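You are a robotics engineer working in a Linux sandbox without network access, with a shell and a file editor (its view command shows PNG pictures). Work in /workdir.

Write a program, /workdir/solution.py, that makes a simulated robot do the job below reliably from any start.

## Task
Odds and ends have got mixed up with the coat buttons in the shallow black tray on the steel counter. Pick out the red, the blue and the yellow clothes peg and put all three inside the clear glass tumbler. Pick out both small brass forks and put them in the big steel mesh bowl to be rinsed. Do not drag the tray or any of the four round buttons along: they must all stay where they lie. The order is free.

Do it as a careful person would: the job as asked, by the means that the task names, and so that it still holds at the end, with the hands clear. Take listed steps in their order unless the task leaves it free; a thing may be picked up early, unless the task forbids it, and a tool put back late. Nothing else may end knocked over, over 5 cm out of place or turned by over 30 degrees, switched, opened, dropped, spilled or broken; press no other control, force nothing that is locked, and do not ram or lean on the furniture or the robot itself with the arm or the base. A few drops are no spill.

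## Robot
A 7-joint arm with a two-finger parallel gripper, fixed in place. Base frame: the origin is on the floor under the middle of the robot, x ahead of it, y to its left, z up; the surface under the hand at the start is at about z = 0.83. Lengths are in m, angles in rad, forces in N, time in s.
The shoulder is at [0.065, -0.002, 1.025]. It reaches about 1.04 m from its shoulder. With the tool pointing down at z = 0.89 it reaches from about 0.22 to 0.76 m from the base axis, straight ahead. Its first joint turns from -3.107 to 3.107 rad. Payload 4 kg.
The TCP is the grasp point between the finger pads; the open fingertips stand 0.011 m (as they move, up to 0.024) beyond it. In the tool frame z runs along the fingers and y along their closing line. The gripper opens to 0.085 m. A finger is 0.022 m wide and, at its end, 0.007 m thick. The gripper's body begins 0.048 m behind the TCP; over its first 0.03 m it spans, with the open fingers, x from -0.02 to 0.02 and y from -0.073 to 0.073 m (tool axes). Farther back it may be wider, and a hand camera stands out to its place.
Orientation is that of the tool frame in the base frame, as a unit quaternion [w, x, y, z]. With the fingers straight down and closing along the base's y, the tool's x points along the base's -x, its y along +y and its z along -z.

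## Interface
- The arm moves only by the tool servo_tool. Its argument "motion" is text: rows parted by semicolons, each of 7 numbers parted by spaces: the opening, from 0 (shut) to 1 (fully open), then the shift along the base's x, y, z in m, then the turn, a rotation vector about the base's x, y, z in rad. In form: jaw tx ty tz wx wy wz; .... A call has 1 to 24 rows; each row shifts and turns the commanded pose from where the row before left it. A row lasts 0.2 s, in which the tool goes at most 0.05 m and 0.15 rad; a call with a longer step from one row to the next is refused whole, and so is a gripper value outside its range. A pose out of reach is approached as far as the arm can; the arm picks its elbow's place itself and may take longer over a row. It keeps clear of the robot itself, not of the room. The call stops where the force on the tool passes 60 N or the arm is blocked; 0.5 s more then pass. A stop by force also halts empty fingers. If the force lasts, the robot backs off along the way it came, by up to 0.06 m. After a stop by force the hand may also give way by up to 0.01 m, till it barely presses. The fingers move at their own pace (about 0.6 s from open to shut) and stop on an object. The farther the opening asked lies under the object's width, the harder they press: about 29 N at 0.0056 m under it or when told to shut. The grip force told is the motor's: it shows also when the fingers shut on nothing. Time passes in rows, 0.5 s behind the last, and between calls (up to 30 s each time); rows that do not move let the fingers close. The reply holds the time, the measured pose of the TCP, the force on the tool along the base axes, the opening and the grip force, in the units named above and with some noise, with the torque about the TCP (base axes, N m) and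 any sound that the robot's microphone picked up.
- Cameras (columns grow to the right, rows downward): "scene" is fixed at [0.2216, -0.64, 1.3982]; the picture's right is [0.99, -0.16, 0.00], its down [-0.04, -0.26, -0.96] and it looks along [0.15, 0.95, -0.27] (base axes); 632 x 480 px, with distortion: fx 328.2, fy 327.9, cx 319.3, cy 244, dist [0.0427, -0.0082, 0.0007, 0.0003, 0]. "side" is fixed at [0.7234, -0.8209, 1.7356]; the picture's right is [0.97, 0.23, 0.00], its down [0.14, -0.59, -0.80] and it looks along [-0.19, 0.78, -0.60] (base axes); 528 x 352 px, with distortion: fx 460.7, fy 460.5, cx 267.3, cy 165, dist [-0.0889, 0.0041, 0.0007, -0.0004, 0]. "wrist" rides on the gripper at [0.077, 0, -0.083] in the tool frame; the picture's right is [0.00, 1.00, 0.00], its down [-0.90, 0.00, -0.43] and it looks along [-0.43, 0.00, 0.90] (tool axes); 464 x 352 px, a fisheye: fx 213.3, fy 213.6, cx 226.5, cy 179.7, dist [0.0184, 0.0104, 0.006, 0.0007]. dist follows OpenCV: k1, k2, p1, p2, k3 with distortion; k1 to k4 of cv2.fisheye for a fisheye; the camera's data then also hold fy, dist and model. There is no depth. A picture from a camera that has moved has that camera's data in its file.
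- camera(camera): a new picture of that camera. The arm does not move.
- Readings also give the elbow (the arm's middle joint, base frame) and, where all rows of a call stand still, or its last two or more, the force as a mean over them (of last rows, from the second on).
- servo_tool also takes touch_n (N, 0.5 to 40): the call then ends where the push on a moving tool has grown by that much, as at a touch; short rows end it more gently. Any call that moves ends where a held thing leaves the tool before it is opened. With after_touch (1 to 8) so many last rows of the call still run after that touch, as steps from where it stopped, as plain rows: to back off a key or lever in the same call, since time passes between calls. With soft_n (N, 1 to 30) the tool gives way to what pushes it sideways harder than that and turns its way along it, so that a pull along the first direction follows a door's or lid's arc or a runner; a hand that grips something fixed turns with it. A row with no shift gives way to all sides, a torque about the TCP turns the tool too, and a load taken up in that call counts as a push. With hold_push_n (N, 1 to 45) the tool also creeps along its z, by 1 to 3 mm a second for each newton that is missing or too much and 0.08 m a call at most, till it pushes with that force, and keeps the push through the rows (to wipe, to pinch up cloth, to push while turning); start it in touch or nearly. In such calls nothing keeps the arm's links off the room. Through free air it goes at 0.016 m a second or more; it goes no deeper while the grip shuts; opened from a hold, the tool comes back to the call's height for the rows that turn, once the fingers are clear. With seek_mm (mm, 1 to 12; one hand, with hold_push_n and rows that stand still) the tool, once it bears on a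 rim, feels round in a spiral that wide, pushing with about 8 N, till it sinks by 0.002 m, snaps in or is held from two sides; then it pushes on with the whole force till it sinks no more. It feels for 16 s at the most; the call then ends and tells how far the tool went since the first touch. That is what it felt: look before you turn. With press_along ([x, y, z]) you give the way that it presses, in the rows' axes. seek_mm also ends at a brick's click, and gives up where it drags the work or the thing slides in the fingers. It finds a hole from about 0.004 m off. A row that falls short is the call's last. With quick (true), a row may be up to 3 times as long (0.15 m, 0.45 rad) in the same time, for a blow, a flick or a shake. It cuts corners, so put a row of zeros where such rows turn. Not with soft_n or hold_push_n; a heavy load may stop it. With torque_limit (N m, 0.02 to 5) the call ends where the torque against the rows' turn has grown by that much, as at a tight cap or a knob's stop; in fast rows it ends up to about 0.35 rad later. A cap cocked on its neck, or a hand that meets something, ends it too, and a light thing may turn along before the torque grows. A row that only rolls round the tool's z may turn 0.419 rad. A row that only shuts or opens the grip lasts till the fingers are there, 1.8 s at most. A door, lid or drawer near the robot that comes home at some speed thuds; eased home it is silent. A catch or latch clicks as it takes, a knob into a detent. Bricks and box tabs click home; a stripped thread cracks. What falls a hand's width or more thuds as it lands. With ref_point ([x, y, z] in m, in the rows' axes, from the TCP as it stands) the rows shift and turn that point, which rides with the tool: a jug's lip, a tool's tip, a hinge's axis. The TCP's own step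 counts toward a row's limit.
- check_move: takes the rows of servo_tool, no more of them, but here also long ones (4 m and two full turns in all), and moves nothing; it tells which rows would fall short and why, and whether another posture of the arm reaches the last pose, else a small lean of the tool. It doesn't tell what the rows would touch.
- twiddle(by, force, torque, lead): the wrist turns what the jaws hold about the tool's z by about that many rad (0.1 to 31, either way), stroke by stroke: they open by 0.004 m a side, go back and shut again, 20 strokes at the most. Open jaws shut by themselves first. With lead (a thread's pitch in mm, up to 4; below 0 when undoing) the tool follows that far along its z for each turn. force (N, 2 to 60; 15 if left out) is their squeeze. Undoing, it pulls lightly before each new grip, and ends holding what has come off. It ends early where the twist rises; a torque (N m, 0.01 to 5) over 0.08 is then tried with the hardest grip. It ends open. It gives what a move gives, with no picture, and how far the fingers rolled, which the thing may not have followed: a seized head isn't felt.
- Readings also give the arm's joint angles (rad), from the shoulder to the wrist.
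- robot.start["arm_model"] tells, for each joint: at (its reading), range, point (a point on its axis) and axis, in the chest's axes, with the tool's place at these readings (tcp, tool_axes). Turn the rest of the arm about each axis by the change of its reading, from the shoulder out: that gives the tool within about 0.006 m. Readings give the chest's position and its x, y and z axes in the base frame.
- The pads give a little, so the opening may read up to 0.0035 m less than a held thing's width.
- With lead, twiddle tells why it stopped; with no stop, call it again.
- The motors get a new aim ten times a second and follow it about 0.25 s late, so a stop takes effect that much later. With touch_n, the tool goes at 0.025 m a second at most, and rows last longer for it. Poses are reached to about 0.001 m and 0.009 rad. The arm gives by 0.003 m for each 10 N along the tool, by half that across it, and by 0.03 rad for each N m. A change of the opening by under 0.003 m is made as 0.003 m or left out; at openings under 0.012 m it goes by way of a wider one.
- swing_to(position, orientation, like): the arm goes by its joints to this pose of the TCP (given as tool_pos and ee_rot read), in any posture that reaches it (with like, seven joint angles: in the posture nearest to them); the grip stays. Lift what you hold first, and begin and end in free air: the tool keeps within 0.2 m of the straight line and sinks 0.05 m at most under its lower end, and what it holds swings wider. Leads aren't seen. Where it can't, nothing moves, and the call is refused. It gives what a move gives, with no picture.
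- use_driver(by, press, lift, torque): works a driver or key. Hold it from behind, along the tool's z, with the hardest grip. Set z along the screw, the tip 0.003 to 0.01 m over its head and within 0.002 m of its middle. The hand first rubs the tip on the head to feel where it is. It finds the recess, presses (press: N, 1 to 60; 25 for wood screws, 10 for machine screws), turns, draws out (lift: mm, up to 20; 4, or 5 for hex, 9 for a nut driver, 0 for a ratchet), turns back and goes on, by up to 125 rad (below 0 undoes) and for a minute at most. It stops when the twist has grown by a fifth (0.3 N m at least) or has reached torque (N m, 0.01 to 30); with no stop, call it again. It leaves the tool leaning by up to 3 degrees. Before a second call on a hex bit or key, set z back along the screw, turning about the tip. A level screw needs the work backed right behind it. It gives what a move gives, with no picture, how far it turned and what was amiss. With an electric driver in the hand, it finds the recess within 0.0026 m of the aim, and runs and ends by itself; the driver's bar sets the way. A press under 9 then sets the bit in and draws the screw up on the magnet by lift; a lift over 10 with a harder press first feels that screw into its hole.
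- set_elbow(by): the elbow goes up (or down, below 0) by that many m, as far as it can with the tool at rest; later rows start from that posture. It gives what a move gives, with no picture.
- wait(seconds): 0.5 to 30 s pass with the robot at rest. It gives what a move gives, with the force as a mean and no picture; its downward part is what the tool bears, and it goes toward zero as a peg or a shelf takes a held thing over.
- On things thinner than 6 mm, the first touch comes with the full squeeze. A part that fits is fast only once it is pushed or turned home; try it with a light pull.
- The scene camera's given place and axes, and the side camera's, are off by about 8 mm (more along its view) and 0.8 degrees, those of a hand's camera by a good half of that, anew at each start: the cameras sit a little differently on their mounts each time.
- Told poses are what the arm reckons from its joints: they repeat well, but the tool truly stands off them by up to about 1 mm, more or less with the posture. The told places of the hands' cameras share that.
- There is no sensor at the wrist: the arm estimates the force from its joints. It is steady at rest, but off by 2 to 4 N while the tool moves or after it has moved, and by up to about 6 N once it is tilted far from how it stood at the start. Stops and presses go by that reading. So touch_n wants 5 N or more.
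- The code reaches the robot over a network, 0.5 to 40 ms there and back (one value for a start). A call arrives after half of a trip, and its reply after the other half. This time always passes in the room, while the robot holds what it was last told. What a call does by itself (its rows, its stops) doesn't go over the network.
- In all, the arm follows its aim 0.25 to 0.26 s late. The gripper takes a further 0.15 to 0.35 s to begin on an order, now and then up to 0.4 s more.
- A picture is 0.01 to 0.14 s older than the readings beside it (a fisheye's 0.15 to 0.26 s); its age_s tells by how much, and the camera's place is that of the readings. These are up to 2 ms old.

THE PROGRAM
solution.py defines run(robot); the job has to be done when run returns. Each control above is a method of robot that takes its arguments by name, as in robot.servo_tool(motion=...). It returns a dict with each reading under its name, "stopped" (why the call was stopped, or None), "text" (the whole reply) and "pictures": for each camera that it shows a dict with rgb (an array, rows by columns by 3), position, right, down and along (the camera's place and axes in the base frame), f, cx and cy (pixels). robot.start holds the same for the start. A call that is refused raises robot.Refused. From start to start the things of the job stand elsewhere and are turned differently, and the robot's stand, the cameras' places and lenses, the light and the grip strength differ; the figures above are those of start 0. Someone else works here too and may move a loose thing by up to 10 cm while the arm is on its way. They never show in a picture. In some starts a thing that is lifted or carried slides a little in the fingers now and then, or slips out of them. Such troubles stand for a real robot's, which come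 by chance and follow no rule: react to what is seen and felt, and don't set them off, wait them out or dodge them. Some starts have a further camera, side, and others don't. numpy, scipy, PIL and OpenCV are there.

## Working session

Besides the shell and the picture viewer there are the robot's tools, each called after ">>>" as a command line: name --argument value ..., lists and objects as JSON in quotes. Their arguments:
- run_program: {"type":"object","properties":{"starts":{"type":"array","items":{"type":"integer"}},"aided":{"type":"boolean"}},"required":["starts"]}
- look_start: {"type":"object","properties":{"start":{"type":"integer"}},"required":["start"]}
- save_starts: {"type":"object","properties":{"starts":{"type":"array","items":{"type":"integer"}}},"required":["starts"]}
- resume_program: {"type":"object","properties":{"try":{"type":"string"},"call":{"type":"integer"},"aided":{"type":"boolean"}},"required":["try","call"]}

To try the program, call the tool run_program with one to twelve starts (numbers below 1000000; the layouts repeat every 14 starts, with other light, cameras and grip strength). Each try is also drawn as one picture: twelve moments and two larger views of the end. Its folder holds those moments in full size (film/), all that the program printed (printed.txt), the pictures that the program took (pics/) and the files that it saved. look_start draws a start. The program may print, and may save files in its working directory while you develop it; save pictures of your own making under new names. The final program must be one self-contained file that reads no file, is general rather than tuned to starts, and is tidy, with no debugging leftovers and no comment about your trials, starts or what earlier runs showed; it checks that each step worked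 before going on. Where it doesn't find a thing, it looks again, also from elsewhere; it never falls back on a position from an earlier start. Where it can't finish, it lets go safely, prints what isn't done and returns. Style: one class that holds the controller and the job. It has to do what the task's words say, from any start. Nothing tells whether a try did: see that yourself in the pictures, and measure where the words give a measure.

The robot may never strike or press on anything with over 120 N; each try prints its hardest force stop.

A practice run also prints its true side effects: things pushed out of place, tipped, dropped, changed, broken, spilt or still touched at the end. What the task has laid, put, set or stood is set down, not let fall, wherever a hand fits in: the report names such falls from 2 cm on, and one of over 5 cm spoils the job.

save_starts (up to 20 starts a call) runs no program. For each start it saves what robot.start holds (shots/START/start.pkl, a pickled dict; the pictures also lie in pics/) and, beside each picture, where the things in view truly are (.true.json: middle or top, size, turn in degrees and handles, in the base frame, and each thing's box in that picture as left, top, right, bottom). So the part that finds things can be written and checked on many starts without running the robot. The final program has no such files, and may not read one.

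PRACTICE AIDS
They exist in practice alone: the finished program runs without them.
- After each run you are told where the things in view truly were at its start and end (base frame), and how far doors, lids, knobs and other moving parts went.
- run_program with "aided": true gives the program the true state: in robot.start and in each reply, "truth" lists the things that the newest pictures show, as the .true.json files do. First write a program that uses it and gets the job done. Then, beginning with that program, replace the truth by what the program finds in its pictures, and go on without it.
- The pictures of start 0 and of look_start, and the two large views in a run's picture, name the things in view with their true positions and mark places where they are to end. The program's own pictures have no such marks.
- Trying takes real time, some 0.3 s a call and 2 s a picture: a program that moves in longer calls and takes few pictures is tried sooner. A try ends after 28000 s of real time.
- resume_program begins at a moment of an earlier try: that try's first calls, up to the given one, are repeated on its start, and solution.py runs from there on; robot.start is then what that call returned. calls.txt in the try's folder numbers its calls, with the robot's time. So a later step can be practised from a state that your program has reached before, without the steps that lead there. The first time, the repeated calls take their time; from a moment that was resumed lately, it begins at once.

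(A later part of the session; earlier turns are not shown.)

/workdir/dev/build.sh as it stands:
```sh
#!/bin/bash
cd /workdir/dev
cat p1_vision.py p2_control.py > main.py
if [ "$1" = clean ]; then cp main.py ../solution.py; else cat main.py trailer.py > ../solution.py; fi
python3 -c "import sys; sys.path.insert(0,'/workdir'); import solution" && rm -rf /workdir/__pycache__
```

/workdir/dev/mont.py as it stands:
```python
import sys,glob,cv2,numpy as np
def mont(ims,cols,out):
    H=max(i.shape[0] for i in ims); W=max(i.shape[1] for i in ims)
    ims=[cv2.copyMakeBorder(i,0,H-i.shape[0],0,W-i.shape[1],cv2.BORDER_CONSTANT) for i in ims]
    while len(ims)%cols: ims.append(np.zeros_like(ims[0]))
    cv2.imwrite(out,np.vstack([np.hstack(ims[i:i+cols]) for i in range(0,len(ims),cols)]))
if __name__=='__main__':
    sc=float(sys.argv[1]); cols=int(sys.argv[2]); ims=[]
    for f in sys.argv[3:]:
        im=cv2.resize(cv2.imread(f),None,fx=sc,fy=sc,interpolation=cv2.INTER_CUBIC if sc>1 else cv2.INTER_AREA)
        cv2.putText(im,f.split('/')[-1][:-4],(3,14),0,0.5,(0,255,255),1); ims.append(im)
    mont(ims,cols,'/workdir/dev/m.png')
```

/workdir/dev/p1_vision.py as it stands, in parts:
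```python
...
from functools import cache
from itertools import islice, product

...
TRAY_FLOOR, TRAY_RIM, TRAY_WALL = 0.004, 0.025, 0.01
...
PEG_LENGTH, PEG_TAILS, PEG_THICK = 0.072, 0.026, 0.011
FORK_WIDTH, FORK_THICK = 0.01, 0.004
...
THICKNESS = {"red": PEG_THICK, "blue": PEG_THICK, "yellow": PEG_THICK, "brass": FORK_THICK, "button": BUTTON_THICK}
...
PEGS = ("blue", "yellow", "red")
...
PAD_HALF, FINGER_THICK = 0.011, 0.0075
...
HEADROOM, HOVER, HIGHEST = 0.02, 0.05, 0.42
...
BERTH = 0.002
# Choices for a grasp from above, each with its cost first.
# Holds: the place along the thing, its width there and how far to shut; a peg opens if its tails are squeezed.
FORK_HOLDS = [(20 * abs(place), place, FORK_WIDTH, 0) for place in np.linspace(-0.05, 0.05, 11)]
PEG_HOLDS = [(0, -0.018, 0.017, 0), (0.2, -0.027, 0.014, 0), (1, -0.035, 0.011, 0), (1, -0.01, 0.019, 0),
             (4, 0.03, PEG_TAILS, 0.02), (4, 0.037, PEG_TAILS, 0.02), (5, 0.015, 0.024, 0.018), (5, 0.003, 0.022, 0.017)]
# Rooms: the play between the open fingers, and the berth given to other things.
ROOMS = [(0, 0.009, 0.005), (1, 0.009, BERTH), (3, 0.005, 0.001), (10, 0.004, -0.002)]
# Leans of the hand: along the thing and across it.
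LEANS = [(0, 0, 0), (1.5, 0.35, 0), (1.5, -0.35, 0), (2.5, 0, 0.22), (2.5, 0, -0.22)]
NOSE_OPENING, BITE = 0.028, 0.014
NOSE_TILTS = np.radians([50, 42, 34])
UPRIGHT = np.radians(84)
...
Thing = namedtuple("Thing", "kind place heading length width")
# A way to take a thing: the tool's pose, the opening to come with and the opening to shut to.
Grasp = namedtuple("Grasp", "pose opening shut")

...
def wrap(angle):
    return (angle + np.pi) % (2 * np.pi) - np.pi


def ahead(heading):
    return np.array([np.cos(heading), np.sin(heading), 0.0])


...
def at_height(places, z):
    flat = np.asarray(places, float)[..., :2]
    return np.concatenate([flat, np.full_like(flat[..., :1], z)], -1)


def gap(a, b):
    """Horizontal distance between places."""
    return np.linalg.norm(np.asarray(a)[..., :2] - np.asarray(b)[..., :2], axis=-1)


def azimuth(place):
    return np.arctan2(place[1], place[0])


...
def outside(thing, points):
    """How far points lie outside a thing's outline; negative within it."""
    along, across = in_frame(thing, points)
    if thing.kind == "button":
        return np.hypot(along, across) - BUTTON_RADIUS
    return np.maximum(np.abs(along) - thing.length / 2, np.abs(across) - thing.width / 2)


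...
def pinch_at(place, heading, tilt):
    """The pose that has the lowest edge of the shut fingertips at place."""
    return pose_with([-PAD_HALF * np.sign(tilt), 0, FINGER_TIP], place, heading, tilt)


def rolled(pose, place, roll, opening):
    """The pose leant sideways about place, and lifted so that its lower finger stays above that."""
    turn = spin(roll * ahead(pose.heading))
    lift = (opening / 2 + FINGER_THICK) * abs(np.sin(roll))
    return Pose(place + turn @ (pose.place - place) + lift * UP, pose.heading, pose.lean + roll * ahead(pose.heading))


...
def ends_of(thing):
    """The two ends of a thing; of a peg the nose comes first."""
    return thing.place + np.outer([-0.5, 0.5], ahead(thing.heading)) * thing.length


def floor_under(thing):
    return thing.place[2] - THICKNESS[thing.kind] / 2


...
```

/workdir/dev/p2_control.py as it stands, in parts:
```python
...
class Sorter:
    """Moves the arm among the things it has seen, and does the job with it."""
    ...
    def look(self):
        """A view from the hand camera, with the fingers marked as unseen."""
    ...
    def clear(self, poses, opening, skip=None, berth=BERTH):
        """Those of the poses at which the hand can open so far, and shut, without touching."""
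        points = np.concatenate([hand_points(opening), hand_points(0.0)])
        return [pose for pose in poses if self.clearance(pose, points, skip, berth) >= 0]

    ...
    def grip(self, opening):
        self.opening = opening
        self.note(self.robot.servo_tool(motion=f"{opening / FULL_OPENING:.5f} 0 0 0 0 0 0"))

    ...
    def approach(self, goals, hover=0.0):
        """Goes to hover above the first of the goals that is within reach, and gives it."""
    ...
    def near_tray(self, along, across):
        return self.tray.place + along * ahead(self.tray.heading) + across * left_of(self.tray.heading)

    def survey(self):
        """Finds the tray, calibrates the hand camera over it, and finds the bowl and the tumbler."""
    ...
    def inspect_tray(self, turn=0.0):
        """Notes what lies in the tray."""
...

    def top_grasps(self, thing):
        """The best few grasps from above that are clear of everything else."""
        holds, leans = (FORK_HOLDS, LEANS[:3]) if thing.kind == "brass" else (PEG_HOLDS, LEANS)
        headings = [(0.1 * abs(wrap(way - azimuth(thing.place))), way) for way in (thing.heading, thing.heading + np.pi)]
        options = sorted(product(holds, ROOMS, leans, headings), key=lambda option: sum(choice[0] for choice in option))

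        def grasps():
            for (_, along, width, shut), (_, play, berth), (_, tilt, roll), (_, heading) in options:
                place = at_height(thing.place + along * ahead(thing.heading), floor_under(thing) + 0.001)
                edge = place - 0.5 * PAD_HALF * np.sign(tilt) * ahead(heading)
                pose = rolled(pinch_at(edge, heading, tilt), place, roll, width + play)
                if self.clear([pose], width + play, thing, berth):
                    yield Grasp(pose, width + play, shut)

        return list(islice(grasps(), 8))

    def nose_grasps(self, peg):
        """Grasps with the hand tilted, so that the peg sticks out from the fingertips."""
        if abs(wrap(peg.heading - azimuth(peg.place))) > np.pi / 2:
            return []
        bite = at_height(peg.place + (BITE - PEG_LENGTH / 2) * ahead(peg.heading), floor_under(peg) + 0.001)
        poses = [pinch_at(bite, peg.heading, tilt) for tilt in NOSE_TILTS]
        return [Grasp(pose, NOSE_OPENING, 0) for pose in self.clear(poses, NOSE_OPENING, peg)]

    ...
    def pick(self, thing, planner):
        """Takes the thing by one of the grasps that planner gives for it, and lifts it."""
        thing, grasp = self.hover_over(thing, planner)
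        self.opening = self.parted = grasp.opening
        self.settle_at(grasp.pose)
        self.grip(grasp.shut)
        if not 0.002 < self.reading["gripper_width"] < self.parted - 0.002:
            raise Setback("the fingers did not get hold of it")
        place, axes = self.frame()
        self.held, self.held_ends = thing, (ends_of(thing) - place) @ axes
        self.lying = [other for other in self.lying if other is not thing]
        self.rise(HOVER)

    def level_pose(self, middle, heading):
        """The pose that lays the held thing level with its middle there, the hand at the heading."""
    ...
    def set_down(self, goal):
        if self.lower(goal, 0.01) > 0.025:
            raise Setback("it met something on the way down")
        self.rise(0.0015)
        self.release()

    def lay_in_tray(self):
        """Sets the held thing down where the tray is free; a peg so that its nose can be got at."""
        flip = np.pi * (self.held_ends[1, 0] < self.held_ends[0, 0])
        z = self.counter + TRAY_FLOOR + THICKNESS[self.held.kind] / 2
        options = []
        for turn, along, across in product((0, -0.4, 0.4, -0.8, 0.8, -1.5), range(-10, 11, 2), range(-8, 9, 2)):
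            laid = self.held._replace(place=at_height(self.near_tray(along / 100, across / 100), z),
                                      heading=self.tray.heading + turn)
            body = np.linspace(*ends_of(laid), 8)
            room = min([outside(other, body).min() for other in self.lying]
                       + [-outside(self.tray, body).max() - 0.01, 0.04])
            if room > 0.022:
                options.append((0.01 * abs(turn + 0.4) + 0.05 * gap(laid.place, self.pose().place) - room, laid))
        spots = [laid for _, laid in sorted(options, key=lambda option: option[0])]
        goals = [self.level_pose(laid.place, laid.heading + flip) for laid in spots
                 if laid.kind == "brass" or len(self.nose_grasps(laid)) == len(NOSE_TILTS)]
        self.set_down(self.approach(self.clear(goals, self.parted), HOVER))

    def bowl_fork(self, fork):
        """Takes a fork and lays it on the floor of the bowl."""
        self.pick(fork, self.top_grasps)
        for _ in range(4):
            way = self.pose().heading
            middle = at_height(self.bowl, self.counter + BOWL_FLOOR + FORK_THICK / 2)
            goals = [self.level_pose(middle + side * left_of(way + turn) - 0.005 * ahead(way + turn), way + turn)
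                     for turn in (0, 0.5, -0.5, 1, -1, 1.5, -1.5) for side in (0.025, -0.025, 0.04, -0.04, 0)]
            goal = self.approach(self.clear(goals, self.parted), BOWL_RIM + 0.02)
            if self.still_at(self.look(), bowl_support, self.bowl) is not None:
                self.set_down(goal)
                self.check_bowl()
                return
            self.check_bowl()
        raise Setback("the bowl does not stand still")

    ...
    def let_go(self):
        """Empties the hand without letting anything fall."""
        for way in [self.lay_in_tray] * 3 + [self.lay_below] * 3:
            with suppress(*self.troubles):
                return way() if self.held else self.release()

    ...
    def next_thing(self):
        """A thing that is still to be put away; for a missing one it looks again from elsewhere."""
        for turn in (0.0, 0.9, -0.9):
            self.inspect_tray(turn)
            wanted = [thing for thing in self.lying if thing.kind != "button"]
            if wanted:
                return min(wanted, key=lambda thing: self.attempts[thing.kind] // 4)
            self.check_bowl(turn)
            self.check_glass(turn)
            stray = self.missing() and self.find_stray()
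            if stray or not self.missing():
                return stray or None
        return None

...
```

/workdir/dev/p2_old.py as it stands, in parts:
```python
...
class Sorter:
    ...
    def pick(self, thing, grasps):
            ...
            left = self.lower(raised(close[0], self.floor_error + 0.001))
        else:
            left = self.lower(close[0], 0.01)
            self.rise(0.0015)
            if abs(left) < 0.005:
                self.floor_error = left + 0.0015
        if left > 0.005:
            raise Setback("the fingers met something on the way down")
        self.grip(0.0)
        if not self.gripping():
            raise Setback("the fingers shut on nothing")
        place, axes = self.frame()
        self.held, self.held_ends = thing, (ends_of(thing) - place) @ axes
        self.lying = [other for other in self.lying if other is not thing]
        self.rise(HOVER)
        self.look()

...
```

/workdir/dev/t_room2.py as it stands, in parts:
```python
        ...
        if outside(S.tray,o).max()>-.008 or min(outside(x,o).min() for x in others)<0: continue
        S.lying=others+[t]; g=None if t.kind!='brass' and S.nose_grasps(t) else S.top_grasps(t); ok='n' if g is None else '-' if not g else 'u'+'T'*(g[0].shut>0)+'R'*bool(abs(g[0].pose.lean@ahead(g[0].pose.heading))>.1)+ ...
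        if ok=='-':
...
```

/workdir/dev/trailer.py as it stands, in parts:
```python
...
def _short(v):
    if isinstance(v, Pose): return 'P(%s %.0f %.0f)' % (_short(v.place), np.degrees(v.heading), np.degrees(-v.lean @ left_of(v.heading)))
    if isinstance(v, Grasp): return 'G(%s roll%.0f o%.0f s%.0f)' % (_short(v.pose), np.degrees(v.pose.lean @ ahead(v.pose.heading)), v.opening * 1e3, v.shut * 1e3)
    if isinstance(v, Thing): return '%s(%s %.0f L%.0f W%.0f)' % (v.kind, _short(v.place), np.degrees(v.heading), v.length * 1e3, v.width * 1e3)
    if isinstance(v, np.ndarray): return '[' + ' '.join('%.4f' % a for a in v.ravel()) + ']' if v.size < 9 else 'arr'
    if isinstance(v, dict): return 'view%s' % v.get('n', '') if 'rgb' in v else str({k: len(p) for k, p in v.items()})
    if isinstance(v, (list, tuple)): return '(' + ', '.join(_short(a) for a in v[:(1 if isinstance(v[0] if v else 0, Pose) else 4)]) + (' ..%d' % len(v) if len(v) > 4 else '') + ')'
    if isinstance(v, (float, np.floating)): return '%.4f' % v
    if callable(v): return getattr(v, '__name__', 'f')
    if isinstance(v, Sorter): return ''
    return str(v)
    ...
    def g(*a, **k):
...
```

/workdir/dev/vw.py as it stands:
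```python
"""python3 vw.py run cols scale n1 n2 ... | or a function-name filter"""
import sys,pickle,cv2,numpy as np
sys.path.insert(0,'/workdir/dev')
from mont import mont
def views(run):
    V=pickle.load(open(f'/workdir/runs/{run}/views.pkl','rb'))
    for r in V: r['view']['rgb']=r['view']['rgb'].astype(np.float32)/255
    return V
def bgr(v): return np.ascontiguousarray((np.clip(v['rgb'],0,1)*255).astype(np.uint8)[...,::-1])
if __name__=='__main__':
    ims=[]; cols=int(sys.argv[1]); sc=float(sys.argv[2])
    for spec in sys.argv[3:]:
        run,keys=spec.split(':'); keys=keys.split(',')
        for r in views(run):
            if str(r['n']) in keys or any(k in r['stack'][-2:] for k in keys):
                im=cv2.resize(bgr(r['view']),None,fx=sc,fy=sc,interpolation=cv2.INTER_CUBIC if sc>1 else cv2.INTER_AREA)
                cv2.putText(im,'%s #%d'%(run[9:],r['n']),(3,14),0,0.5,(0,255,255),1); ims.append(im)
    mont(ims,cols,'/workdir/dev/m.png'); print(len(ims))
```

```bash
cd /workdir && grep -E "^ *#(107|109|110|111) " runs/017_start22/debug.txt | sed 's/^ *//' | cut -c1-170; sed -n '/#120 servo/,$p' runs/017_start22/debug.txt | grep -v "find_things\|fit_tray\|look\|inspect_tray\|approach\|hover_over  \|^ *< P(\|> lower\|let_go\|release" | sed 's/ q\[.*\] / /; s/^ *//' | cut -c1-130 | head -60; python3 dev/vw.py 3 1.1 017_start22:108,124,137,67,81,37
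```

```text
#107 servo12 t187.6 [0.5413, -0.3249, 0.9112] F[-1.9, 0.8, -0.7] w0.0277 g0 q[-1.4, 1.1, -1.5, 1.5, 1.1, 1.1, 3.0] 
#109 servo9 t191.1 [0.5419, -0.3274, 0.8623] F[-0.6, 1.7, -3.0] w0.0224 g0 q[-1.4, 1.1, -1.4, 1.6, 1.2, 1.0, 3.0] 
#110 servo1 t192.3 [0.5423, -0.3272, 0.8693] F[-4.9, 2.1, 7.6] w0.0063 g35 q[-1.4, 1.1, -1.4, 1.6, 1.2, 1.0, 3.0] 
#111 servo5 t193.1 [0.5419, -0.3277, 0.8916] F[0.2, -0.2, -3.2] w0.0000 g28 q[-1.4, 1.1, -1.4, 1.6, 1.2, 1.1, 3.0] stopped in row 3: the held thing left the tool
#120 servo2 t211.9 [0.4243, -0.3337, 1.1625] F[-0.7, 0.2, -1.4] w0.0851 g0 
> pick  yellow([0.5758 -0.3308 0.8395] 6 L76 W27) top_grasps
#122 servo24 t217.9 [0.5914, -0.3295, 0.9093] F[-1.3, 0.9, -1.8] w0.0277 g0 
#123 servo3 t219.0 [0.5912, -0.3294, 0.9095] F[-0.9, 1.6, -1.8] w0.0277 g0 
< (yellow([0.5758 -0.3310 0.8395] 5 L78 W26), G(P([0.5908 -0.3298 0.8590] 185 0) roll0 o33 s18))
> settle_at  P([0.5908 -0.3298 0.8590] 185 0)
#125 servo17 t224.1 [0.5914, -0.3294, 0.857] F[-2.7, 1.0, -2.0] w0.0337 g0 stopped in row 16: TOUCH
< -0.0030
#126 servo2 t225.0 [0.5911, -0.3293, 0.8583] F[-2.9, 1.5, -2.5] w0.0337 g0 
#127 servo1 t226.9 [0.5912, -0.3292, 0.8586] F[-3.0, 1.8, -1.3] w0.0201 g10 stopped in row 1: the held thing left the tool
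#128 servo5 t228.2 [0.5911, -0.3294, 0.9095] F[-1.7, 0.2, -1.4] w0.0175 g0 stopped in row 5: the held thing left the tool
! pick: Setback('it slipped out of the fingers')
#129 servo1 t229.3 [0.5911, -0.3295, 0.9095] F[-1.3, 0.4, -1.3] w0.0337 g0 
#130 servo5 t230.8 [0.591, -0.3296, 0.9598] F[-0.1, 1.7, -2.0] w0.0337 g0 
#132 servo24 t236.8 [0.4654, -0.3708, 1.0201] F[-2.5, 0.6, -2.7] w0.0851 g0 
#133 servo10 t239.3 [0.4253, -0.3847, 1.0405] F[-1.8, 0.6, -2.5] w0.0851 g0 
T yellow clothes peg [0.582, -0.336, 0.839] yaw 2.0 tilt 0
> pick  yellow([0.5837 -0.3297 0.8395] 3 L75 W27) top_grasps
#136 servo24 t246.3 [0.5489, -0.3425, 0.9409] F[-2.0, -0.7, 0.2] w0.0277 g0 
#137 servo10 t248.8 [0.5882, -0.3297, 0.9098] F[-1.3, 1.5, -1.1] w0.0277 g0 
< (yellow([0.5835 -0.3303 0.8395] 2 L79 W26), G(P([0.5865 -0.3302 0.8590] 182 0) roll0 o31 s17))
> settle_at  P([0.5865 -0.3302 0.8590] 182 0)
#139 servo17 t253.9 [0.5869, -0.3299, 0.8574] F[-0.7, 0.9, -1.4] w0.0307 g0 stopped in row 16: TOUCH
< -0.0025
#140 servo2 t254.8 [0.5865, -0.3303, 0.8583] F[0.1, 1.0, -2.3] w0.0307 g0 
#141 servo1 t256.1 [0.5865, -0.3303, 0.8585] F[0.1, 1.0, -2.3] w0.0185 g20 
#142 servo5 t257.4 [0.5864, -0.3296, 0.9095] F[-0.9, 1.2, -2.6] w0.0175 g0 stopped in row 5: the held thing left the tool
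! pick: Setback('it slipped out of the fingers')
#143 servo1 t258.5 [0.5863, -0.3298, 0.9092] F[-1.0, 0.4, -1.4] w0.0317 g0 
#144 servo5 t260.1 [0.5859, -0.3295, 0.959] F[-1.0, 0.7, -2.2] w0.0317 g0 
#146 servo24 t266.2 [0.4651, -0.3713, 1.0233] F[-0.9, 1.1, -1.8] w0.0851 g0 
#147 servo10 t268.8 [0.4269, -0.3845, 1.0438] F[0.5, 0.6, -1.7] w0.0851 g0 
T yellow clothes peg [0.583, -0.335, 0.839] yaw 0.0 tilt 0
> pick  brass([0.5762 -0.4265 0.8360] -60 L122 W13) top_grasps
#150 servo16 t273.9 [0.5742, -0.4242, 0.9114] F[0.1, 0.0, -1.8] w0.0281 g0 
< (brass([0.5744 -0.4256 0.8360] -60 L124 W12), G(P([0.5727 -0.4226 0.8614] -60 20) roll-0 o19 s0))
> settle_at  P([0.5727 -0.4226 0.8614] -60 20)
#152 servo9 t277.6 [0.573, -0.4224, 0.8624] F[-1.0, -0.5, -1.6] w0.0191 g0 
< 0.0002
#153 servo1 t278.7 [0.573, -0.4224, 0.8625] F[-1.0, -0.6, -1.6] w0.0099 g36 
#154 servo5 t280.2 [0.5728, -0.4227, 0.9126] F[-0.4, 1.0, -3.7] w0.0099 g36 
T brass fruit fork [0.574, -0.426, 0.886] yaw -60.0 tilt 0
> lay_in_tray 
#157 servo8 t282.6 [0.5682, -0.4229, 0.912] F[0.1, -0.6, -3.4] w0.0099 g36 
> set_down  P([0.5683 -0.4233 0.8619] -46 20)
#158 servo17 t286.8 [0.5683, -0.4241, 0.8626] F[0.5, 0.4, -1.9] w0.0099 g36 stopped in row 12: TOUCH
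< 0.0007
#159 servo2 t287.7 [0.5682, -0.4243, 0.8634] F[-0.3, 0.5, -2.8] w0.0099 g36 
#160 servo1 t288.8 [0.5682, -0.4244, 0.8635] F[-0.3, 0.5, -2.7] w0.0191 g0 
#161 servo5 t290.4 [0.5682, -0.4235, 0.9141] F[-0.5, 0.1, -1.2] w0.0191 g0 
#163 servo13 t294.3 [0.426, -0.3853, 1.0424] F[-2.2, 0.2, -2.0] w0.0851 g0 
T brass fruit fork [0.571, -0.427, 0.836] yaw -46.0 tilt 0
cpu 16
5
```

View /workdir/dev/m.png

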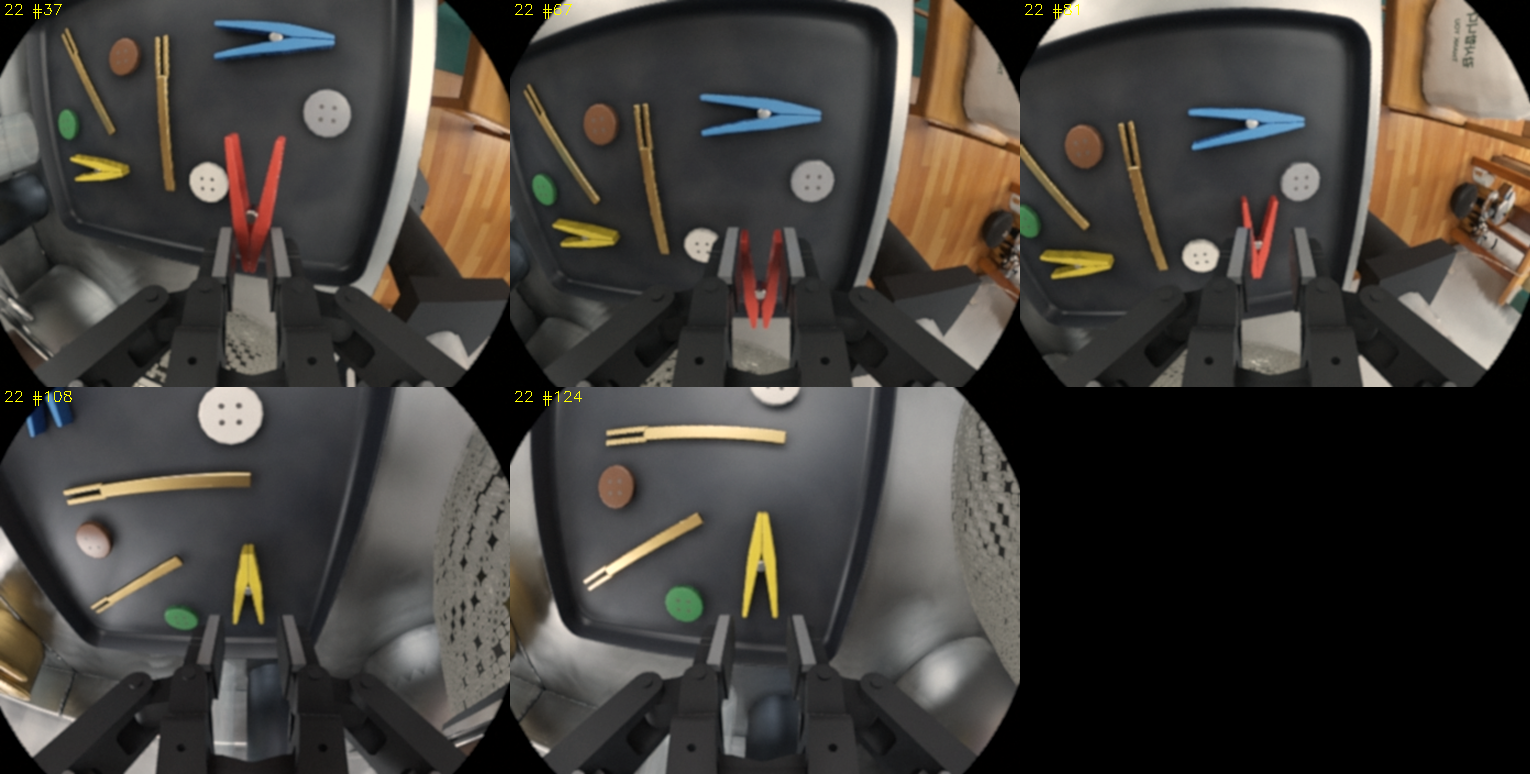

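```bash
cd /workdir && sed -n 106,112p runs/017_start22/calls.txt | cut -c1-200; cat > solution.py <<'E'
import numpy as np
def run(robot):
    def show(t,r): print(t,r['tool_pos'],np.round(r['wrist_force'],1).tolist(),r['gripper_width'],round(r['grip_force']),r['joint angles'],r['elbow'])
    show('0',robot.start); robot.camera(camera='wrist'); robot.camera(camera='scene')
    show('w',robot.wait(seconds=1))
    for o in (0.018,0.014,0.0):
        show(o,robot.servo_tool(motion=f'{o/0.085:.4f} 0 0 0 0 0 0')); robot.camera(camera='wrist')
E
```

```text
106 184.6 s servo_tool
107 187.6 s servo_tool
108 187.6 s camera
109 191.1 s servo_tool
110 192.3 s servo_tool
111 193.1 s servo_tool
112 194.3 s servo_tool
```

>>> resume_program --try "017_start22" --call 109

```text
start 22: the program ran to its end; ended at 197 s after 9 calls; force stops 0; side effects: peg is still touched; peg arm is still touched; picture: runs/018_start22/film.png
truly, at the start (base frame, m): red clothes peg middle [0.404, -0.345, 0.839], turned -90.0 degrees; glass tumbler middle [0.345, -0.635, 0.885], turned 89.0 degrees; blue clothes peg middle [0.41, -0.441, 0.839], turned 0.0 degrees; yellow clothes peg middle [0.57, -0.346, 0.839], turned 0.0 degrees; brass fruit fork middle [0.575, -0.425, 0.836], turned -60.0 degrees; mesh rinsing bowl middle [0.465, -0.1, 0.893], turned -90.0 degrees; brass fruit fork middle [0.49, -0.385, 0.836], turned -90.0 degrees; grey coat button middle [0.375, -0.39, 0.837], turned -90.0 degrees; white coat button middle [0.455, -0.335, 0.837], turned -90.0 degrees; brown coat button middle [0.525, -0.435, 0.837], turned -90.0 degrees; green coat button middle [0.61, -0.385, 0.837], turned -90.0 degrees; red clothes peg one arm middle [0.416, -0.344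, 0.839], turned to -0.0 degrees (shut 0.0, open 24.0); small brown pot lid middle [0.71, -0.09, 1.072], turned -90.0 degrees
truly, at the end (base frame, m): red clothes peg middle [0.402, -0.345, 0.839], turned -95.0 degrees; glass tumbler middle [0.345, -0.635, 0.885], turned 89.0 degrees; blue clothes peg middle [0.41, -0.441, 0.839], turned 0.0 degrees; yellow clothes peg middle [0.576, -0.334, 0.839], turned 0.0 degrees; brass fruit fork middle [0.575, -0.425, 0.836], turned -60.0 degrees; mesh rinsing bowl middle [0.465, -0.1, 0.893], turned -90.0 degrees; brass fruit fork middle [0.49, -0.385, 0.836], turned -90.0 degrees; grey coat button middle [0.374, -0.391, 0.837], turned -90.0 degrees; white coat button middle [0.455, -0.335, 0.837], turned -90.0 degrees; brown coat button middle [0.525, -0.435, 0.837], turned -90.0 degrees; green coat button middle [0.61, -0.385, 0.837], turned -90.0 degrees; yellow clothes peg one arm middle [0.575, -0.322, 0.84], turned to -0.0 degrees (shut 0.0, open 24.0); baking tray middle [0.49, -0.385, 0.842], turned 0.0 degrees; red clothes peg one arm middle [0.414, -0.345, 0.839], turned to -0.0 degrees (shut 0.0, open 24.0); blue clothes peg one arm middle [0.409, -0.429, 0.839], turned to -0.0 degrees (shut 0.0, open 24.0); blue lidded jar middle [0.72, -0.375, 0.89], turned -90.0 degrees
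truly, parts that move: red clothes peg one arm turns from 0 (shut) to 24 (open) degrees: -0 at the start, -0 to 7.7 on the way, -0 at the end; blue clothes peg one arm turns from 0 (shut) to 24 (open) degrees: -0 at the start, -0 to -0 on the way, -0 at the end; yellow clothes peg one arm turns from 0 (shut) to 24 (open) degrees: -0 at the start, -0 to -0 on the way, -0 at the end
0 [0.5418, -0.3273, 0.8623] [-0.6, 1.7, -3.0] 0.0224 0 [-1.361, 1.145, -1.379, 1.59, 1.206, 1.04, 2.967] [0.1292, -0.375, 1.204]
w [0.5418, -0.3274, 0.8625] [-0.5, 1.7, -3.0] 0.0224 0 [-1.361, 1.145, -1.379, 1.59, 1.206, 1.04, 2.967] [0.1292, -0.374, 1.2041]
0.018 [0.5418, -0.3274, 0.8625] [-0.6, 1.7, -3.0] 0.0175 0 [-1.361, 1.145, -1.379, 1.59, 1.206, 1.04, 2.967] [0.1292, -0.374, 1.2041]
0.014 [0.5423, -0.3275, 0.863] [-0.3, 1.4, -2.2] 0.0139 0 [-1.365, 1.147, -1.382, 1.588, 1.203, 1.04, 2.972] [0.1281, -0.3748, 1.204]
0.0 [0.542, -0.3276, 0.8689] [-3.4, 3.0, 7.6] 0.0059 36 [-1.367, 1.138, -1.389, 1.587, 1.196, 1.047, 2.976] [0.127, -0.3739, 1.2072]
```

```bash
cd /workdir/dev && python3 - <<'E'
p=open('p1_vision.py').read()
a=p.index("# Choices for a grasp from above"); b=p.index("NOSE_OPENING, BITE")
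p=p[:a]+'''# Choices for a grasp from above, each with its cost first.
# Holds: the place along the thing, its width there and how far to shut; a peg opens if its tails are squeezed.
FORK_HOLDS = [(20 * abs(place), place, FORK_WIDTH, 0) for place in np.linspace(-0.05, 0.05, 11)]
PEG_HOLDS = [(0, -0.018, 0.017, 0), (0.2, -0.027, 0.014, 0), (1, -0.035, 0.011, 0), (1, -0.012, 0.019, 0),
             (4, 0.03, PEG_TAILS, 0.019), (4, 0.037, PEG_TAILS, 0.019)]
# Leans of the hand: along the thing and across it.
FORK_LEANS = [(0, 0, 0), (2, -0.35, 0), (2, 0.35, 0)]
PEG_LEANS = [(0, 0, 0), (2, -0.35, 0), (3.5, 0, 0.2), (3.5, 0, -0.2)]
# Rooms: the play between the open fingers, and the berth given to other things.
ROOMS = [(0, 0.009, 0.005), (1, 0.009, BERTH), (2, 0.005, 0.001), (10, 0.004, -0.002)]
'''+p[b:]
open('p1_vision.py','w').write(p)
c=open('p2_control.py').read()
def rep(a,b):
    global c
    assert c.count(a)==1,(c.count(a),a)
    c=c.replace(a,b)
a=c.index("    def top_grasps"); b=c.index("    def nose_grasps")
c=c[:a]+'''    def top_grasps(self, thing):
        """The best few grasps from above that are clear of everything else."""
        holds, leans = (FORK_HOLDS, FORK_LEANS) if thing.kind == "brass" else (PEG_HOLDS, PEG_LEANS)
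        flips = [(0.1 * abs(wrap(thing.heading + flip - azimuth(thing.place))), flip) for flip in (0, np.pi)]
        options = sorted(product(holds, leans, ROOMS, flips), key=lambda option: sum(choice[0] for choice in option))
        grasps = []
        for (_, along, width, shut), (_, tilt, roll), (_, play, berth), (_, flip) in options:
            if shut and (tilt or roll):
                continue
            along -= 0.5 * PAD_HALF * np.sign(tilt)
            place = at_height(thing.place + along * ahead(thing.heading), floor_under(thing) + 0.001)
            pose = rolled(pinch_at(place, thing.heading + flip, tilt * np.cos(flip)), place, roll, width + play)
            grasps += [Grasp(pose, width + play, shut) for pose in self.clear([pose], width + play, thing, berth)]
            if len(grasps) == 8:
                break
        return grasps

'''+c[b:]
rep('''        if not 0.002 < self.reading["gripper_width"] < self.parted - 0.002:
''','''        if self.reading["grip_force"] < 3 or not 0.002 < self.reading["gripper_width"] < self.parted - 0.002:
''')
a=c.index("    def lay_in_tray"); b=c.index("    def bowl_fork")
c=c[:a]+'''    def lay_in_tray(self):
        """Sets the held thing down where the tray is free; a peg so that its nose can be got at."""
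        z = self.counter + TRAY_FLOOR + THICKNESS[self.held.kind] / 2
        here, options = self.pose().place, []
        for turn, along, across in product((0, -0.4, 0.4, -0.8, 0.8, -1.5), range(-10, 11, 2), range(-8, 9, 2)):
            laid = self.held._replace(place=at_height(self.near_tray(along / 100, across / 100), z),
                                      heading=self.tray.heading + turn)
            body = np.linspace(*ends_of(laid), 8)
            room = min([outside(other, body).min() for other in self.lying]
                       + [-outside(self.tray, body).max() - TRAY_WALL, 0.04])
            if room > PEG_TAILS / 2 + 0.004:
                tilts = len(self.nose_grasps(laid)) if laid.kind in PEGS else 0
                cost = 0.01 * abs(turn + 0.4) + 0.05 * gap(laid.place, here) - room - 0.03 * tilts
                options.append((cost, laid))
        spots = [laid for _, laid in sorted(options, key=lambda option: option[0])] + [self.held]
        flip = np.pi * (self.held_ends[1, 0] < self.held_ends[0, 0])
        goals = [self.level_pose(laid.place, laid.heading + flip) for laid in spots]
        self.set_down(self.approach(self.clear(goals, self.parted), HOVER))

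'''+c[b:]
rep('''                return min(wanted, key=lambda thing: self.attempts[thing.kind] // 4)
''','''                return min(wanted, key=lambda thing: (self.attempts[thing.kind] // 4,
                                                      thing.kind in PEGS and not self.nose_grasps(thing)))
''')
open('p2_control.py','w').write(c)
p=open('p1_vision.py').read().replace("from itertools import islice, product","from itertools import product"); open('p1_vision.py','w').write(p)
E
./build.sh && python3 t_room2.py && cat > test_grasps.py <<'E'

def _work(self):
    global PEG_LEANS, PEG_HOLDS
    L, H = list(PEG_LEANS), list(PEG_HOLDS)
    self.survey()
    for kind, holds, leans in (('red', H[:1], L[1:2]), ('red', H[1:2], L[2:3]), ('red', H[5:6], L[:1]), ('blue', H[2:3], L[3:4]),
                               ('yellow', H[2:3], L[1:2]), ('yellow', H[3:4], L[:1]), ('blue', H[3:4], L[1:2])):
        PEG_LEANS, PEG_HOLDS = leans, holds
        try:
            self.inspect_tray()
            thing = next(t for t in self.lying if t.kind == kind)
            self.pick(thing, self.top_grasps)
            self.look()
            self.lay_in_tray()
        except self.troubles as t:
            print(kind, str(t)[:50]); self.let_go()
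    self.inspect_tray()
Sorter.work = _work
E
cat main.py trailer.py test_grasps.py > ../solution.py
```

```text
brass Counter({'u': 297, 'uP': 3})
brass Counter({'u': 298, '-': 2})
blue Counter({'n': 231, 'u': 36, 'uT': 18, 'uR': 9, 'ux': 2, 'uP': 2, 'uRx': 1, '-': 1})
yellow Counter({'n': 196, 'u': 72, 'uR': 11, 'uT': 11, '-': 6, 'uP': 3, 'uRx': 1})
red Counter({'u': 179, 'n': 49, 'uT': 26, 'uP': 19, 'uR': 18, '-': 4, 'uRx': 2, 'uTx': 1, 'ux': 1, 'uPx': 1})
```

>>> run_program --starts '[25]' --aided true

```text
start 25: the program ran to its end; ended at 202 s after 127 calls; force stops 0; side effects: none; picture: runs/019_start25/film.png
truly, at the start (base frame, m): red clothes peg middle [0.494, 0.077, 0.839], turned -45.0 degrees; glass tumbler middle [0.697, -0.053, 0.885], turned -161.0 degrees; blue clothes peg middle [0.567, 0.013, 0.839], turned 45.0 degrees; yellow clothes peg middle [0.613, 0.194, 0.839], turned 45.0 degrees; brass fruit fork middle [0.672, 0.142, 0.836], turned -15.0 degrees; mesh rinsing bowl middle [0.364, 0.294, 0.893], turned -45.0 degrees; brass fruit fork middle [0.583, 0.11, 0.836], turned -45.0 degrees; grey coat button middle [0.506, 0.025, 0.837], turned -45.0 degrees; white coat button middle [0.523, 0.12, 0.837], turned -45.0 degrees; brown coat button middle [0.643, 0.099, 0.837], turned -45.0 degrees; green coat button middle [0.668, 0.195, 0.837], turned -45.0 degrees; blue clothes peg one arm middle [0.557, 0.021, 0.839], turned to -0.0 degrees (shut 0.0, open 24.0); red clothes peg one arm middle [0.502, 0.087, 0.839], turned to -0.0 degrees (shut 0.0, open 24.0)
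truly, at the end (base frame, m): red clothes peg middle [0.523, 0.067, 0.839], turned -4.0 degrees; glass tumbler middle [0.697, -0.053, 0.885], turned -161.0 degrees; blue clothes peg middle [0.579, 0.009, 0.839], turned 46.0 degrees; yellow clothes peg middle [0.603, 0.208, 0.839], turned 45.0 degrees; brass fruit fork middle [0.672, 0.142, 0.836], turned -15.0 degrees; mesh rinsing bowl middle [0.364, 0.294, 0.893], turned -45.0 degrees; brass fruit fork middle [0.583, 0.11, 0.836], turned -45.0 degrees; grey coat button middle [0.506, 0.025, 0.837], turned -45.0 degrees; white coat button middle [0.523, 0.12, 0.837], turned -45.0 degrees; brown coat button middle [0.643, 0.099, 0.837], turned -45.0 degrees; green coat button middle [0.668, 0.195, 0.837], turned -45.0 degrees; red clothes peg one arm middle [0.522, 0.079, 0.839], turned to -0.0 degrees (shut 0.0, open 24.0); blue clothes peg one arm middle [0.569, 0.017, 0.839], turned to -0.0 degrees (shut 0.0, open 24.0); baking tray middle [0.583, 0.11, 0.842], turned 45.0 degrees; yellow clothes peg one arm middle [0.594, 0.215, 0.839], turned to -0.0 degrees (shut 0.0, open 24.0); blue lidded jar cap middle [0.739, 0.28, 0.965], turned -45.0 degrees
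truly, parts that move: blue clothes peg one arm turns from 0 (shut) to 24 (open) degrees: -0 at the start, -0 to -0 on the way, -0 at the end; red clothes peg one arm turns from 0 (shut) to 24 (open) degrees: -0 at the start, -0 to 9.4 on the way, -0 at the end; yellow clothes peg one arm turns from 0 (shut) to 24 (open) degrees: -0 at the start, -0 to -0 on the way, -0 at the end
red it slipped out of the fingers
yellow there is no clear way within reach
```

```bash
cd /workdir && sed -n '/> pick/,$p' runs/019_start25/debug.txt | grep -E "> pick|G\(|T (red|blue|yell)|^ *! pick|set_down|g[1-9][0-9]* q" | sed 's/ q\[.*\] / /; s/^ *//; s/ clothes peg//' | cut -c1-125 | grep -v "servo2 \|servo[6-9] \|servo1[0-6] \|servo2[0-9] "
```

```text
> pick  red([0.4991 0.0833 0.8406] -45 L70 W25) top_grasps
< (red([0.4973 0.0834 0.8406] -45 L78 W25), G(P([0.4871 0.0938 0.8624] -45 -20) roll0 o26 s0))
#35 servo1 t61.0 [0.4865, 0.0942, 0.8639] F[0.0, 0.3, 0.9] w0.0151 g22 
#36 servo5 t62.5 [0.4864, 0.0939, 0.9139] F[0.9, -1.3, 1.4] w0.0151 g23 
T red [0.494, 0.077, 0.889] yaw -45.0 tilt 0
> set_down  P([0.5000 0.0699 0.8629] -0 -20)
#40 servo17 t69.8 [0.4994, 0.0697, 0.864] F[1.4, 0.0, 1.1] w0.0151 g23 stopped in row 11: TOUCH
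T red [0.517, 0.062, 0.839] yaw 1.0 tilt 0
> pick  red([0.5167 0.0701 0.8406] 2 L70 W25) top_grasps
< (red([0.5160 0.0697 0.8406] 2 L75 W25), G(P([0.4892 0.0642 0.8634] 2 -0) roll11 o23 s0))
#51 servo1 t87.3 [0.489, 0.0638, 0.8647] F[0.8, 0.5, 1.8] w0.0140 g23 
#52 servo5 t88.8 [0.4891, 0.0642, 0.9147] F[-1.0, 0.2, -0.1] w0.0140 g23 
T red [0.517, 0.062, 0.89] yaw 3.0 tilt 1
> set_down  P([0.4882 0.0695 0.8606] -0 0)
#56 servo17 t94.2 [0.4887, 0.0694, 0.865] F[-1.0, 1.5, 2.2] w0.0133 g23 stopped in row 7: TOUCH
> pick  red([0.5164 0.0700 0.8406] -1 L70 W25) top_grasps
< (red([0.5164 0.0696 0.8406] -1 L78 W24), G(P([0.5534 0.0691 0.8601] -1 0) roll0 o31 s19))
#68 servo1 t114.6 [0.5541, 0.069, 0.8588] F[-1.1, 0.3, 0.3] w0.0187 g8 
! pick: Setback('it slipped out of the fingers')
T red [0.523, 0.067, 0.839] yaw -4.0 tilt 0
> pick  blue([0.5623 0.0191 0.8406] 45 L72 W26) top_grasps
< (blue([0.5632 0.0174 0.8406] 44 L72 W25), G(P([0.5348 -0.0037 0.8631] 44 0) roll-11 o20 s0))
#79 servo1 t131.2 [0.5344, -0.0031, 0.8639] F[-1.5, 0.2, 2.1] w0.0112 g23 
#80 servo5 t132.7 [0.5345, -0.0037, 0.9136] F[0.3, 0.9, 0.0] w0.0108 g24 
T blue [0.567, 0.012, 0.89] yaw 44.0 tilt 6
> set_down  P([0.5477 -0.0102 0.8606] 46 0)
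#84 servo17 t138.4 [0.5478, -0.0106, 0.8641] F[-0.5, 1.7, 0.0] w0.0104 g22 stopped in row 9: TOUCH
T blue [0.577, 0.01, 0.839] yaw 46.0 tilt 0
> pick  yellow([0.6084 0.1988 0.8406] 45 L73 W26) top_grasps
! pick: Setback('there is no clear way within reach')
> pick  yellow([0.6083 0.1985 0.8406] 45 L72 W26) top_grasps
< (yellow([0.6080 0.1986 0.8406] 45 L72 W23), G(P([0.5996 0.1901 0.8601] 45 0) roll0 o28 s0))
#100 servo1 t161.3 [0.5997, 0.1902, 0.8586] F[-0.4, -0.9, 1.8] w0.0184 g23 
#101 servo5 t162.9 [0.5996, 0.1899, 0.9093] F[0.4, 0.3, 0.5] w0.0184 g23 
T yellow [0.613, 0.193, 0.89] yaw 45.0 tilt 0
> set_down  P([0.5902 0.2040 0.8606] 46 0)
#105 servo17 t169.6 [0.5895, 0.2045, 0.8585] F[-1.5, 0.2, 0.8] w0.0184 g23 stopped in row 15: TOUCH
T yellow [0.603, 0.208, 0.839] yaw 45.0 tilt 0
> pick  blue([0.5734 0.0149 0.8406] 45 L71 W26) top_grasps
< (blue([0.5728 0.0139 0.8406] 46 L76 W24), G(P([0.5668 0.0078 0.8624] 46 -20) roll-0 o28 s0))
#116 servo1 t186.4 [0.5669, 0.0072, 0.8622] F[-0.6, 0.1, 0.6] w0.0176 g23 
#117 servo5 t187.9 [0.5667, 0.0074, 0.9128] F[0.1, -0.4, -0.7] w0.0176 g23 
T blue [0.578, 0.009, 0.89] yaw 46.0 tilt 0
> set_down  P([0.5668 0.0073 0.8630] 46 -20)
#121 servo17 t194.1 [0.5674, 0.0076, 0.8623] F[-1.0, 0.0, 0.5] w0.0176 g23 stopped in row 13: TOUCH
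T blue [0.579, 0.009, 0.839] yaw 46.0 tilt 0
```

```bash
cd /workdir/dev && sed 's/^order=/import main\nmain.PEG_HOLDS=main.PEG_HOLDS[:4]+[(2,-0.041,0.009,0)]\norder=/' t_room2.py > t_room3.py && python3 t_room3.py | tail -3
```

```text
blue Counter({'n': 231, 'u': 38, 'uR': 13, 'uRx': 7, '-': 6, 'ux': 3, 'uP': 2})
yellow Counter({'n': 196, 'u': 73, 'uR': 12, '-': 10, 'uRx': 4, 'uP': 4, 'uPx': 1})
red Counter({'u': 180, 'n': 49, 'uR': 36, 'uP': 21, '-': 6, 'uRx': 4, 'ux': 2, 'uPx': 2})
```

View /workdir/dev/m.png

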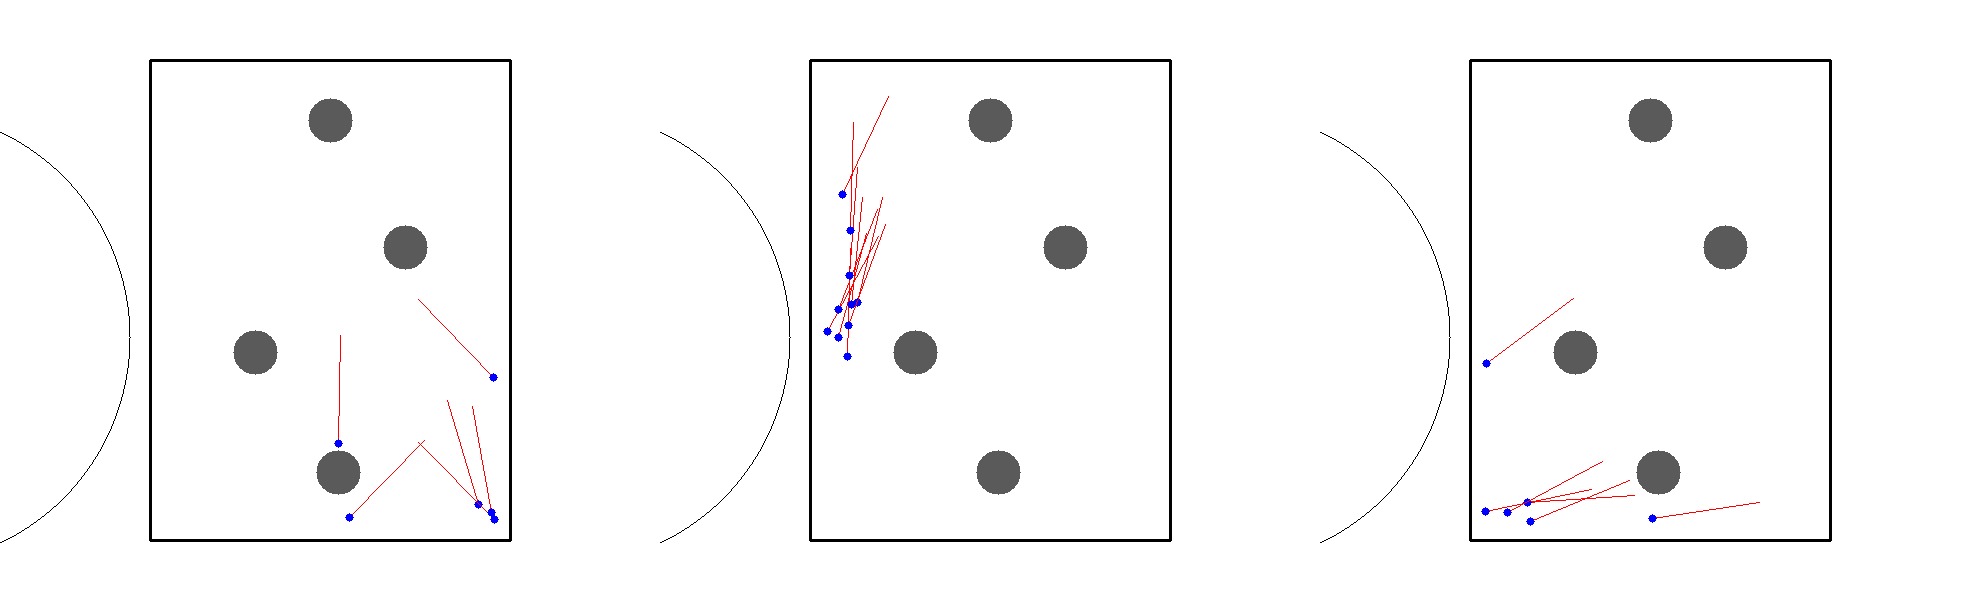

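```bash
cd /workdir/dev && python3 - <<'E'
p=open('p1_vision.py').read()
a=p.index("# Holds: the place"); b=p.index("# Leans of the hand")
p=p[:a]+'''# Holds: the place along the thing, and its width there.
FORK_HOLDS = [(20 * abs(place), place, FORK_WIDTH) for place in np.linspace(-0.05, 0.05, 11)]
PEG_HOLDS = [(0, -0.018, 0.017), (0.2, -0.027, 0.014), (1, -0.035, 0.011), (1, -0.012, 0.019),
             (4, -0.003, 0.021), (5, 0.007, 0.023)]
'''+p[b:]
p=p.replace('''# A way to take a thing: the tool's pose, the opening to come with and the opening to shut to.
Grasp = namedtuple("Grasp", "pose opening shut")''','''# A way to take a thing: the tool's pose and the opening to come with.
Grasp = namedtuple("Grasp", "pose opening")''')
open('p1_vision.py','w').write(p)
c=open('p2_control.py').read()
def rep(a,b):
    global c
    assert c.count(a)==1,(c.count(a),a)
    c=c.replace(a,b)
rep("(_, along, width, shut)","(_, along, width)")
rep('''            if shut and (tilt or roll):
                continue
''','')
rep("Grasp(pose, width + play, shut)","Grasp(pose, width + play)")
rep("Grasp(pose, NOSE_OPENING, 0)","Grasp(pose, NOSE_OPENING)")
rep("self.grip(grasp.shut)","self.grip(0.0)")
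rep('''if self.reading["grip_force"] < 3 or not 0.002''','if not 0.002')
open('p2_control.py','w').write(c)
t=open('trailer.py').read().replace(" o%.0f s%.0f)'"," o%.0f)'").replace(", v.shut * 1e3","")
open('trailer.py','w').write(t)
s=open('t_room2.py').read().replace("'T'*(g[0].shut>0)","'T'*(g[0].opening>.0285)"); open('t_room2.py','w').write(s)
s=open('test_grasps.py').read()
a=s.index("    for kind, holds"); b=s.index("        PEG_LEANS, PEG_HOLDS = leans")
s=s[:a]+"    for kind, holds, leans in (('red', H[4:5], L[:1]), ('red', H[5:6], L[:1]), ('blue', H[4:5], L[3:4]), ('blue', H[5:6], L[1:2]), ('yellow', H[5:6], L[2:4])):\n"+s[b:]
open('test_grasps.py','w').write(s)
E
./build.sh && python3 t_room2.py | tail -3; cat main.py trailer.py test_grasps.py > ../solution.py
```

```text
blue Counter({'n': 231, 'u': 38, 'uR': 12, 'uT': 10, 'uRx': 3, '-': 2, 'ux': 2, 'uP': 2})
yellow Counter({'n': 196, 'u': 75, 'uR': 12, '-': 6, 'uT': 5, 'uP': 5, 'uRx': 1})
red Counter({'u': 180, 'n': 49, 'uR': 28, 'uP': 20, 'uT': 13, '-': 4, 'uRx': 2, 'uPx': 2, 'ux': 1, 'uTP': 1})
```

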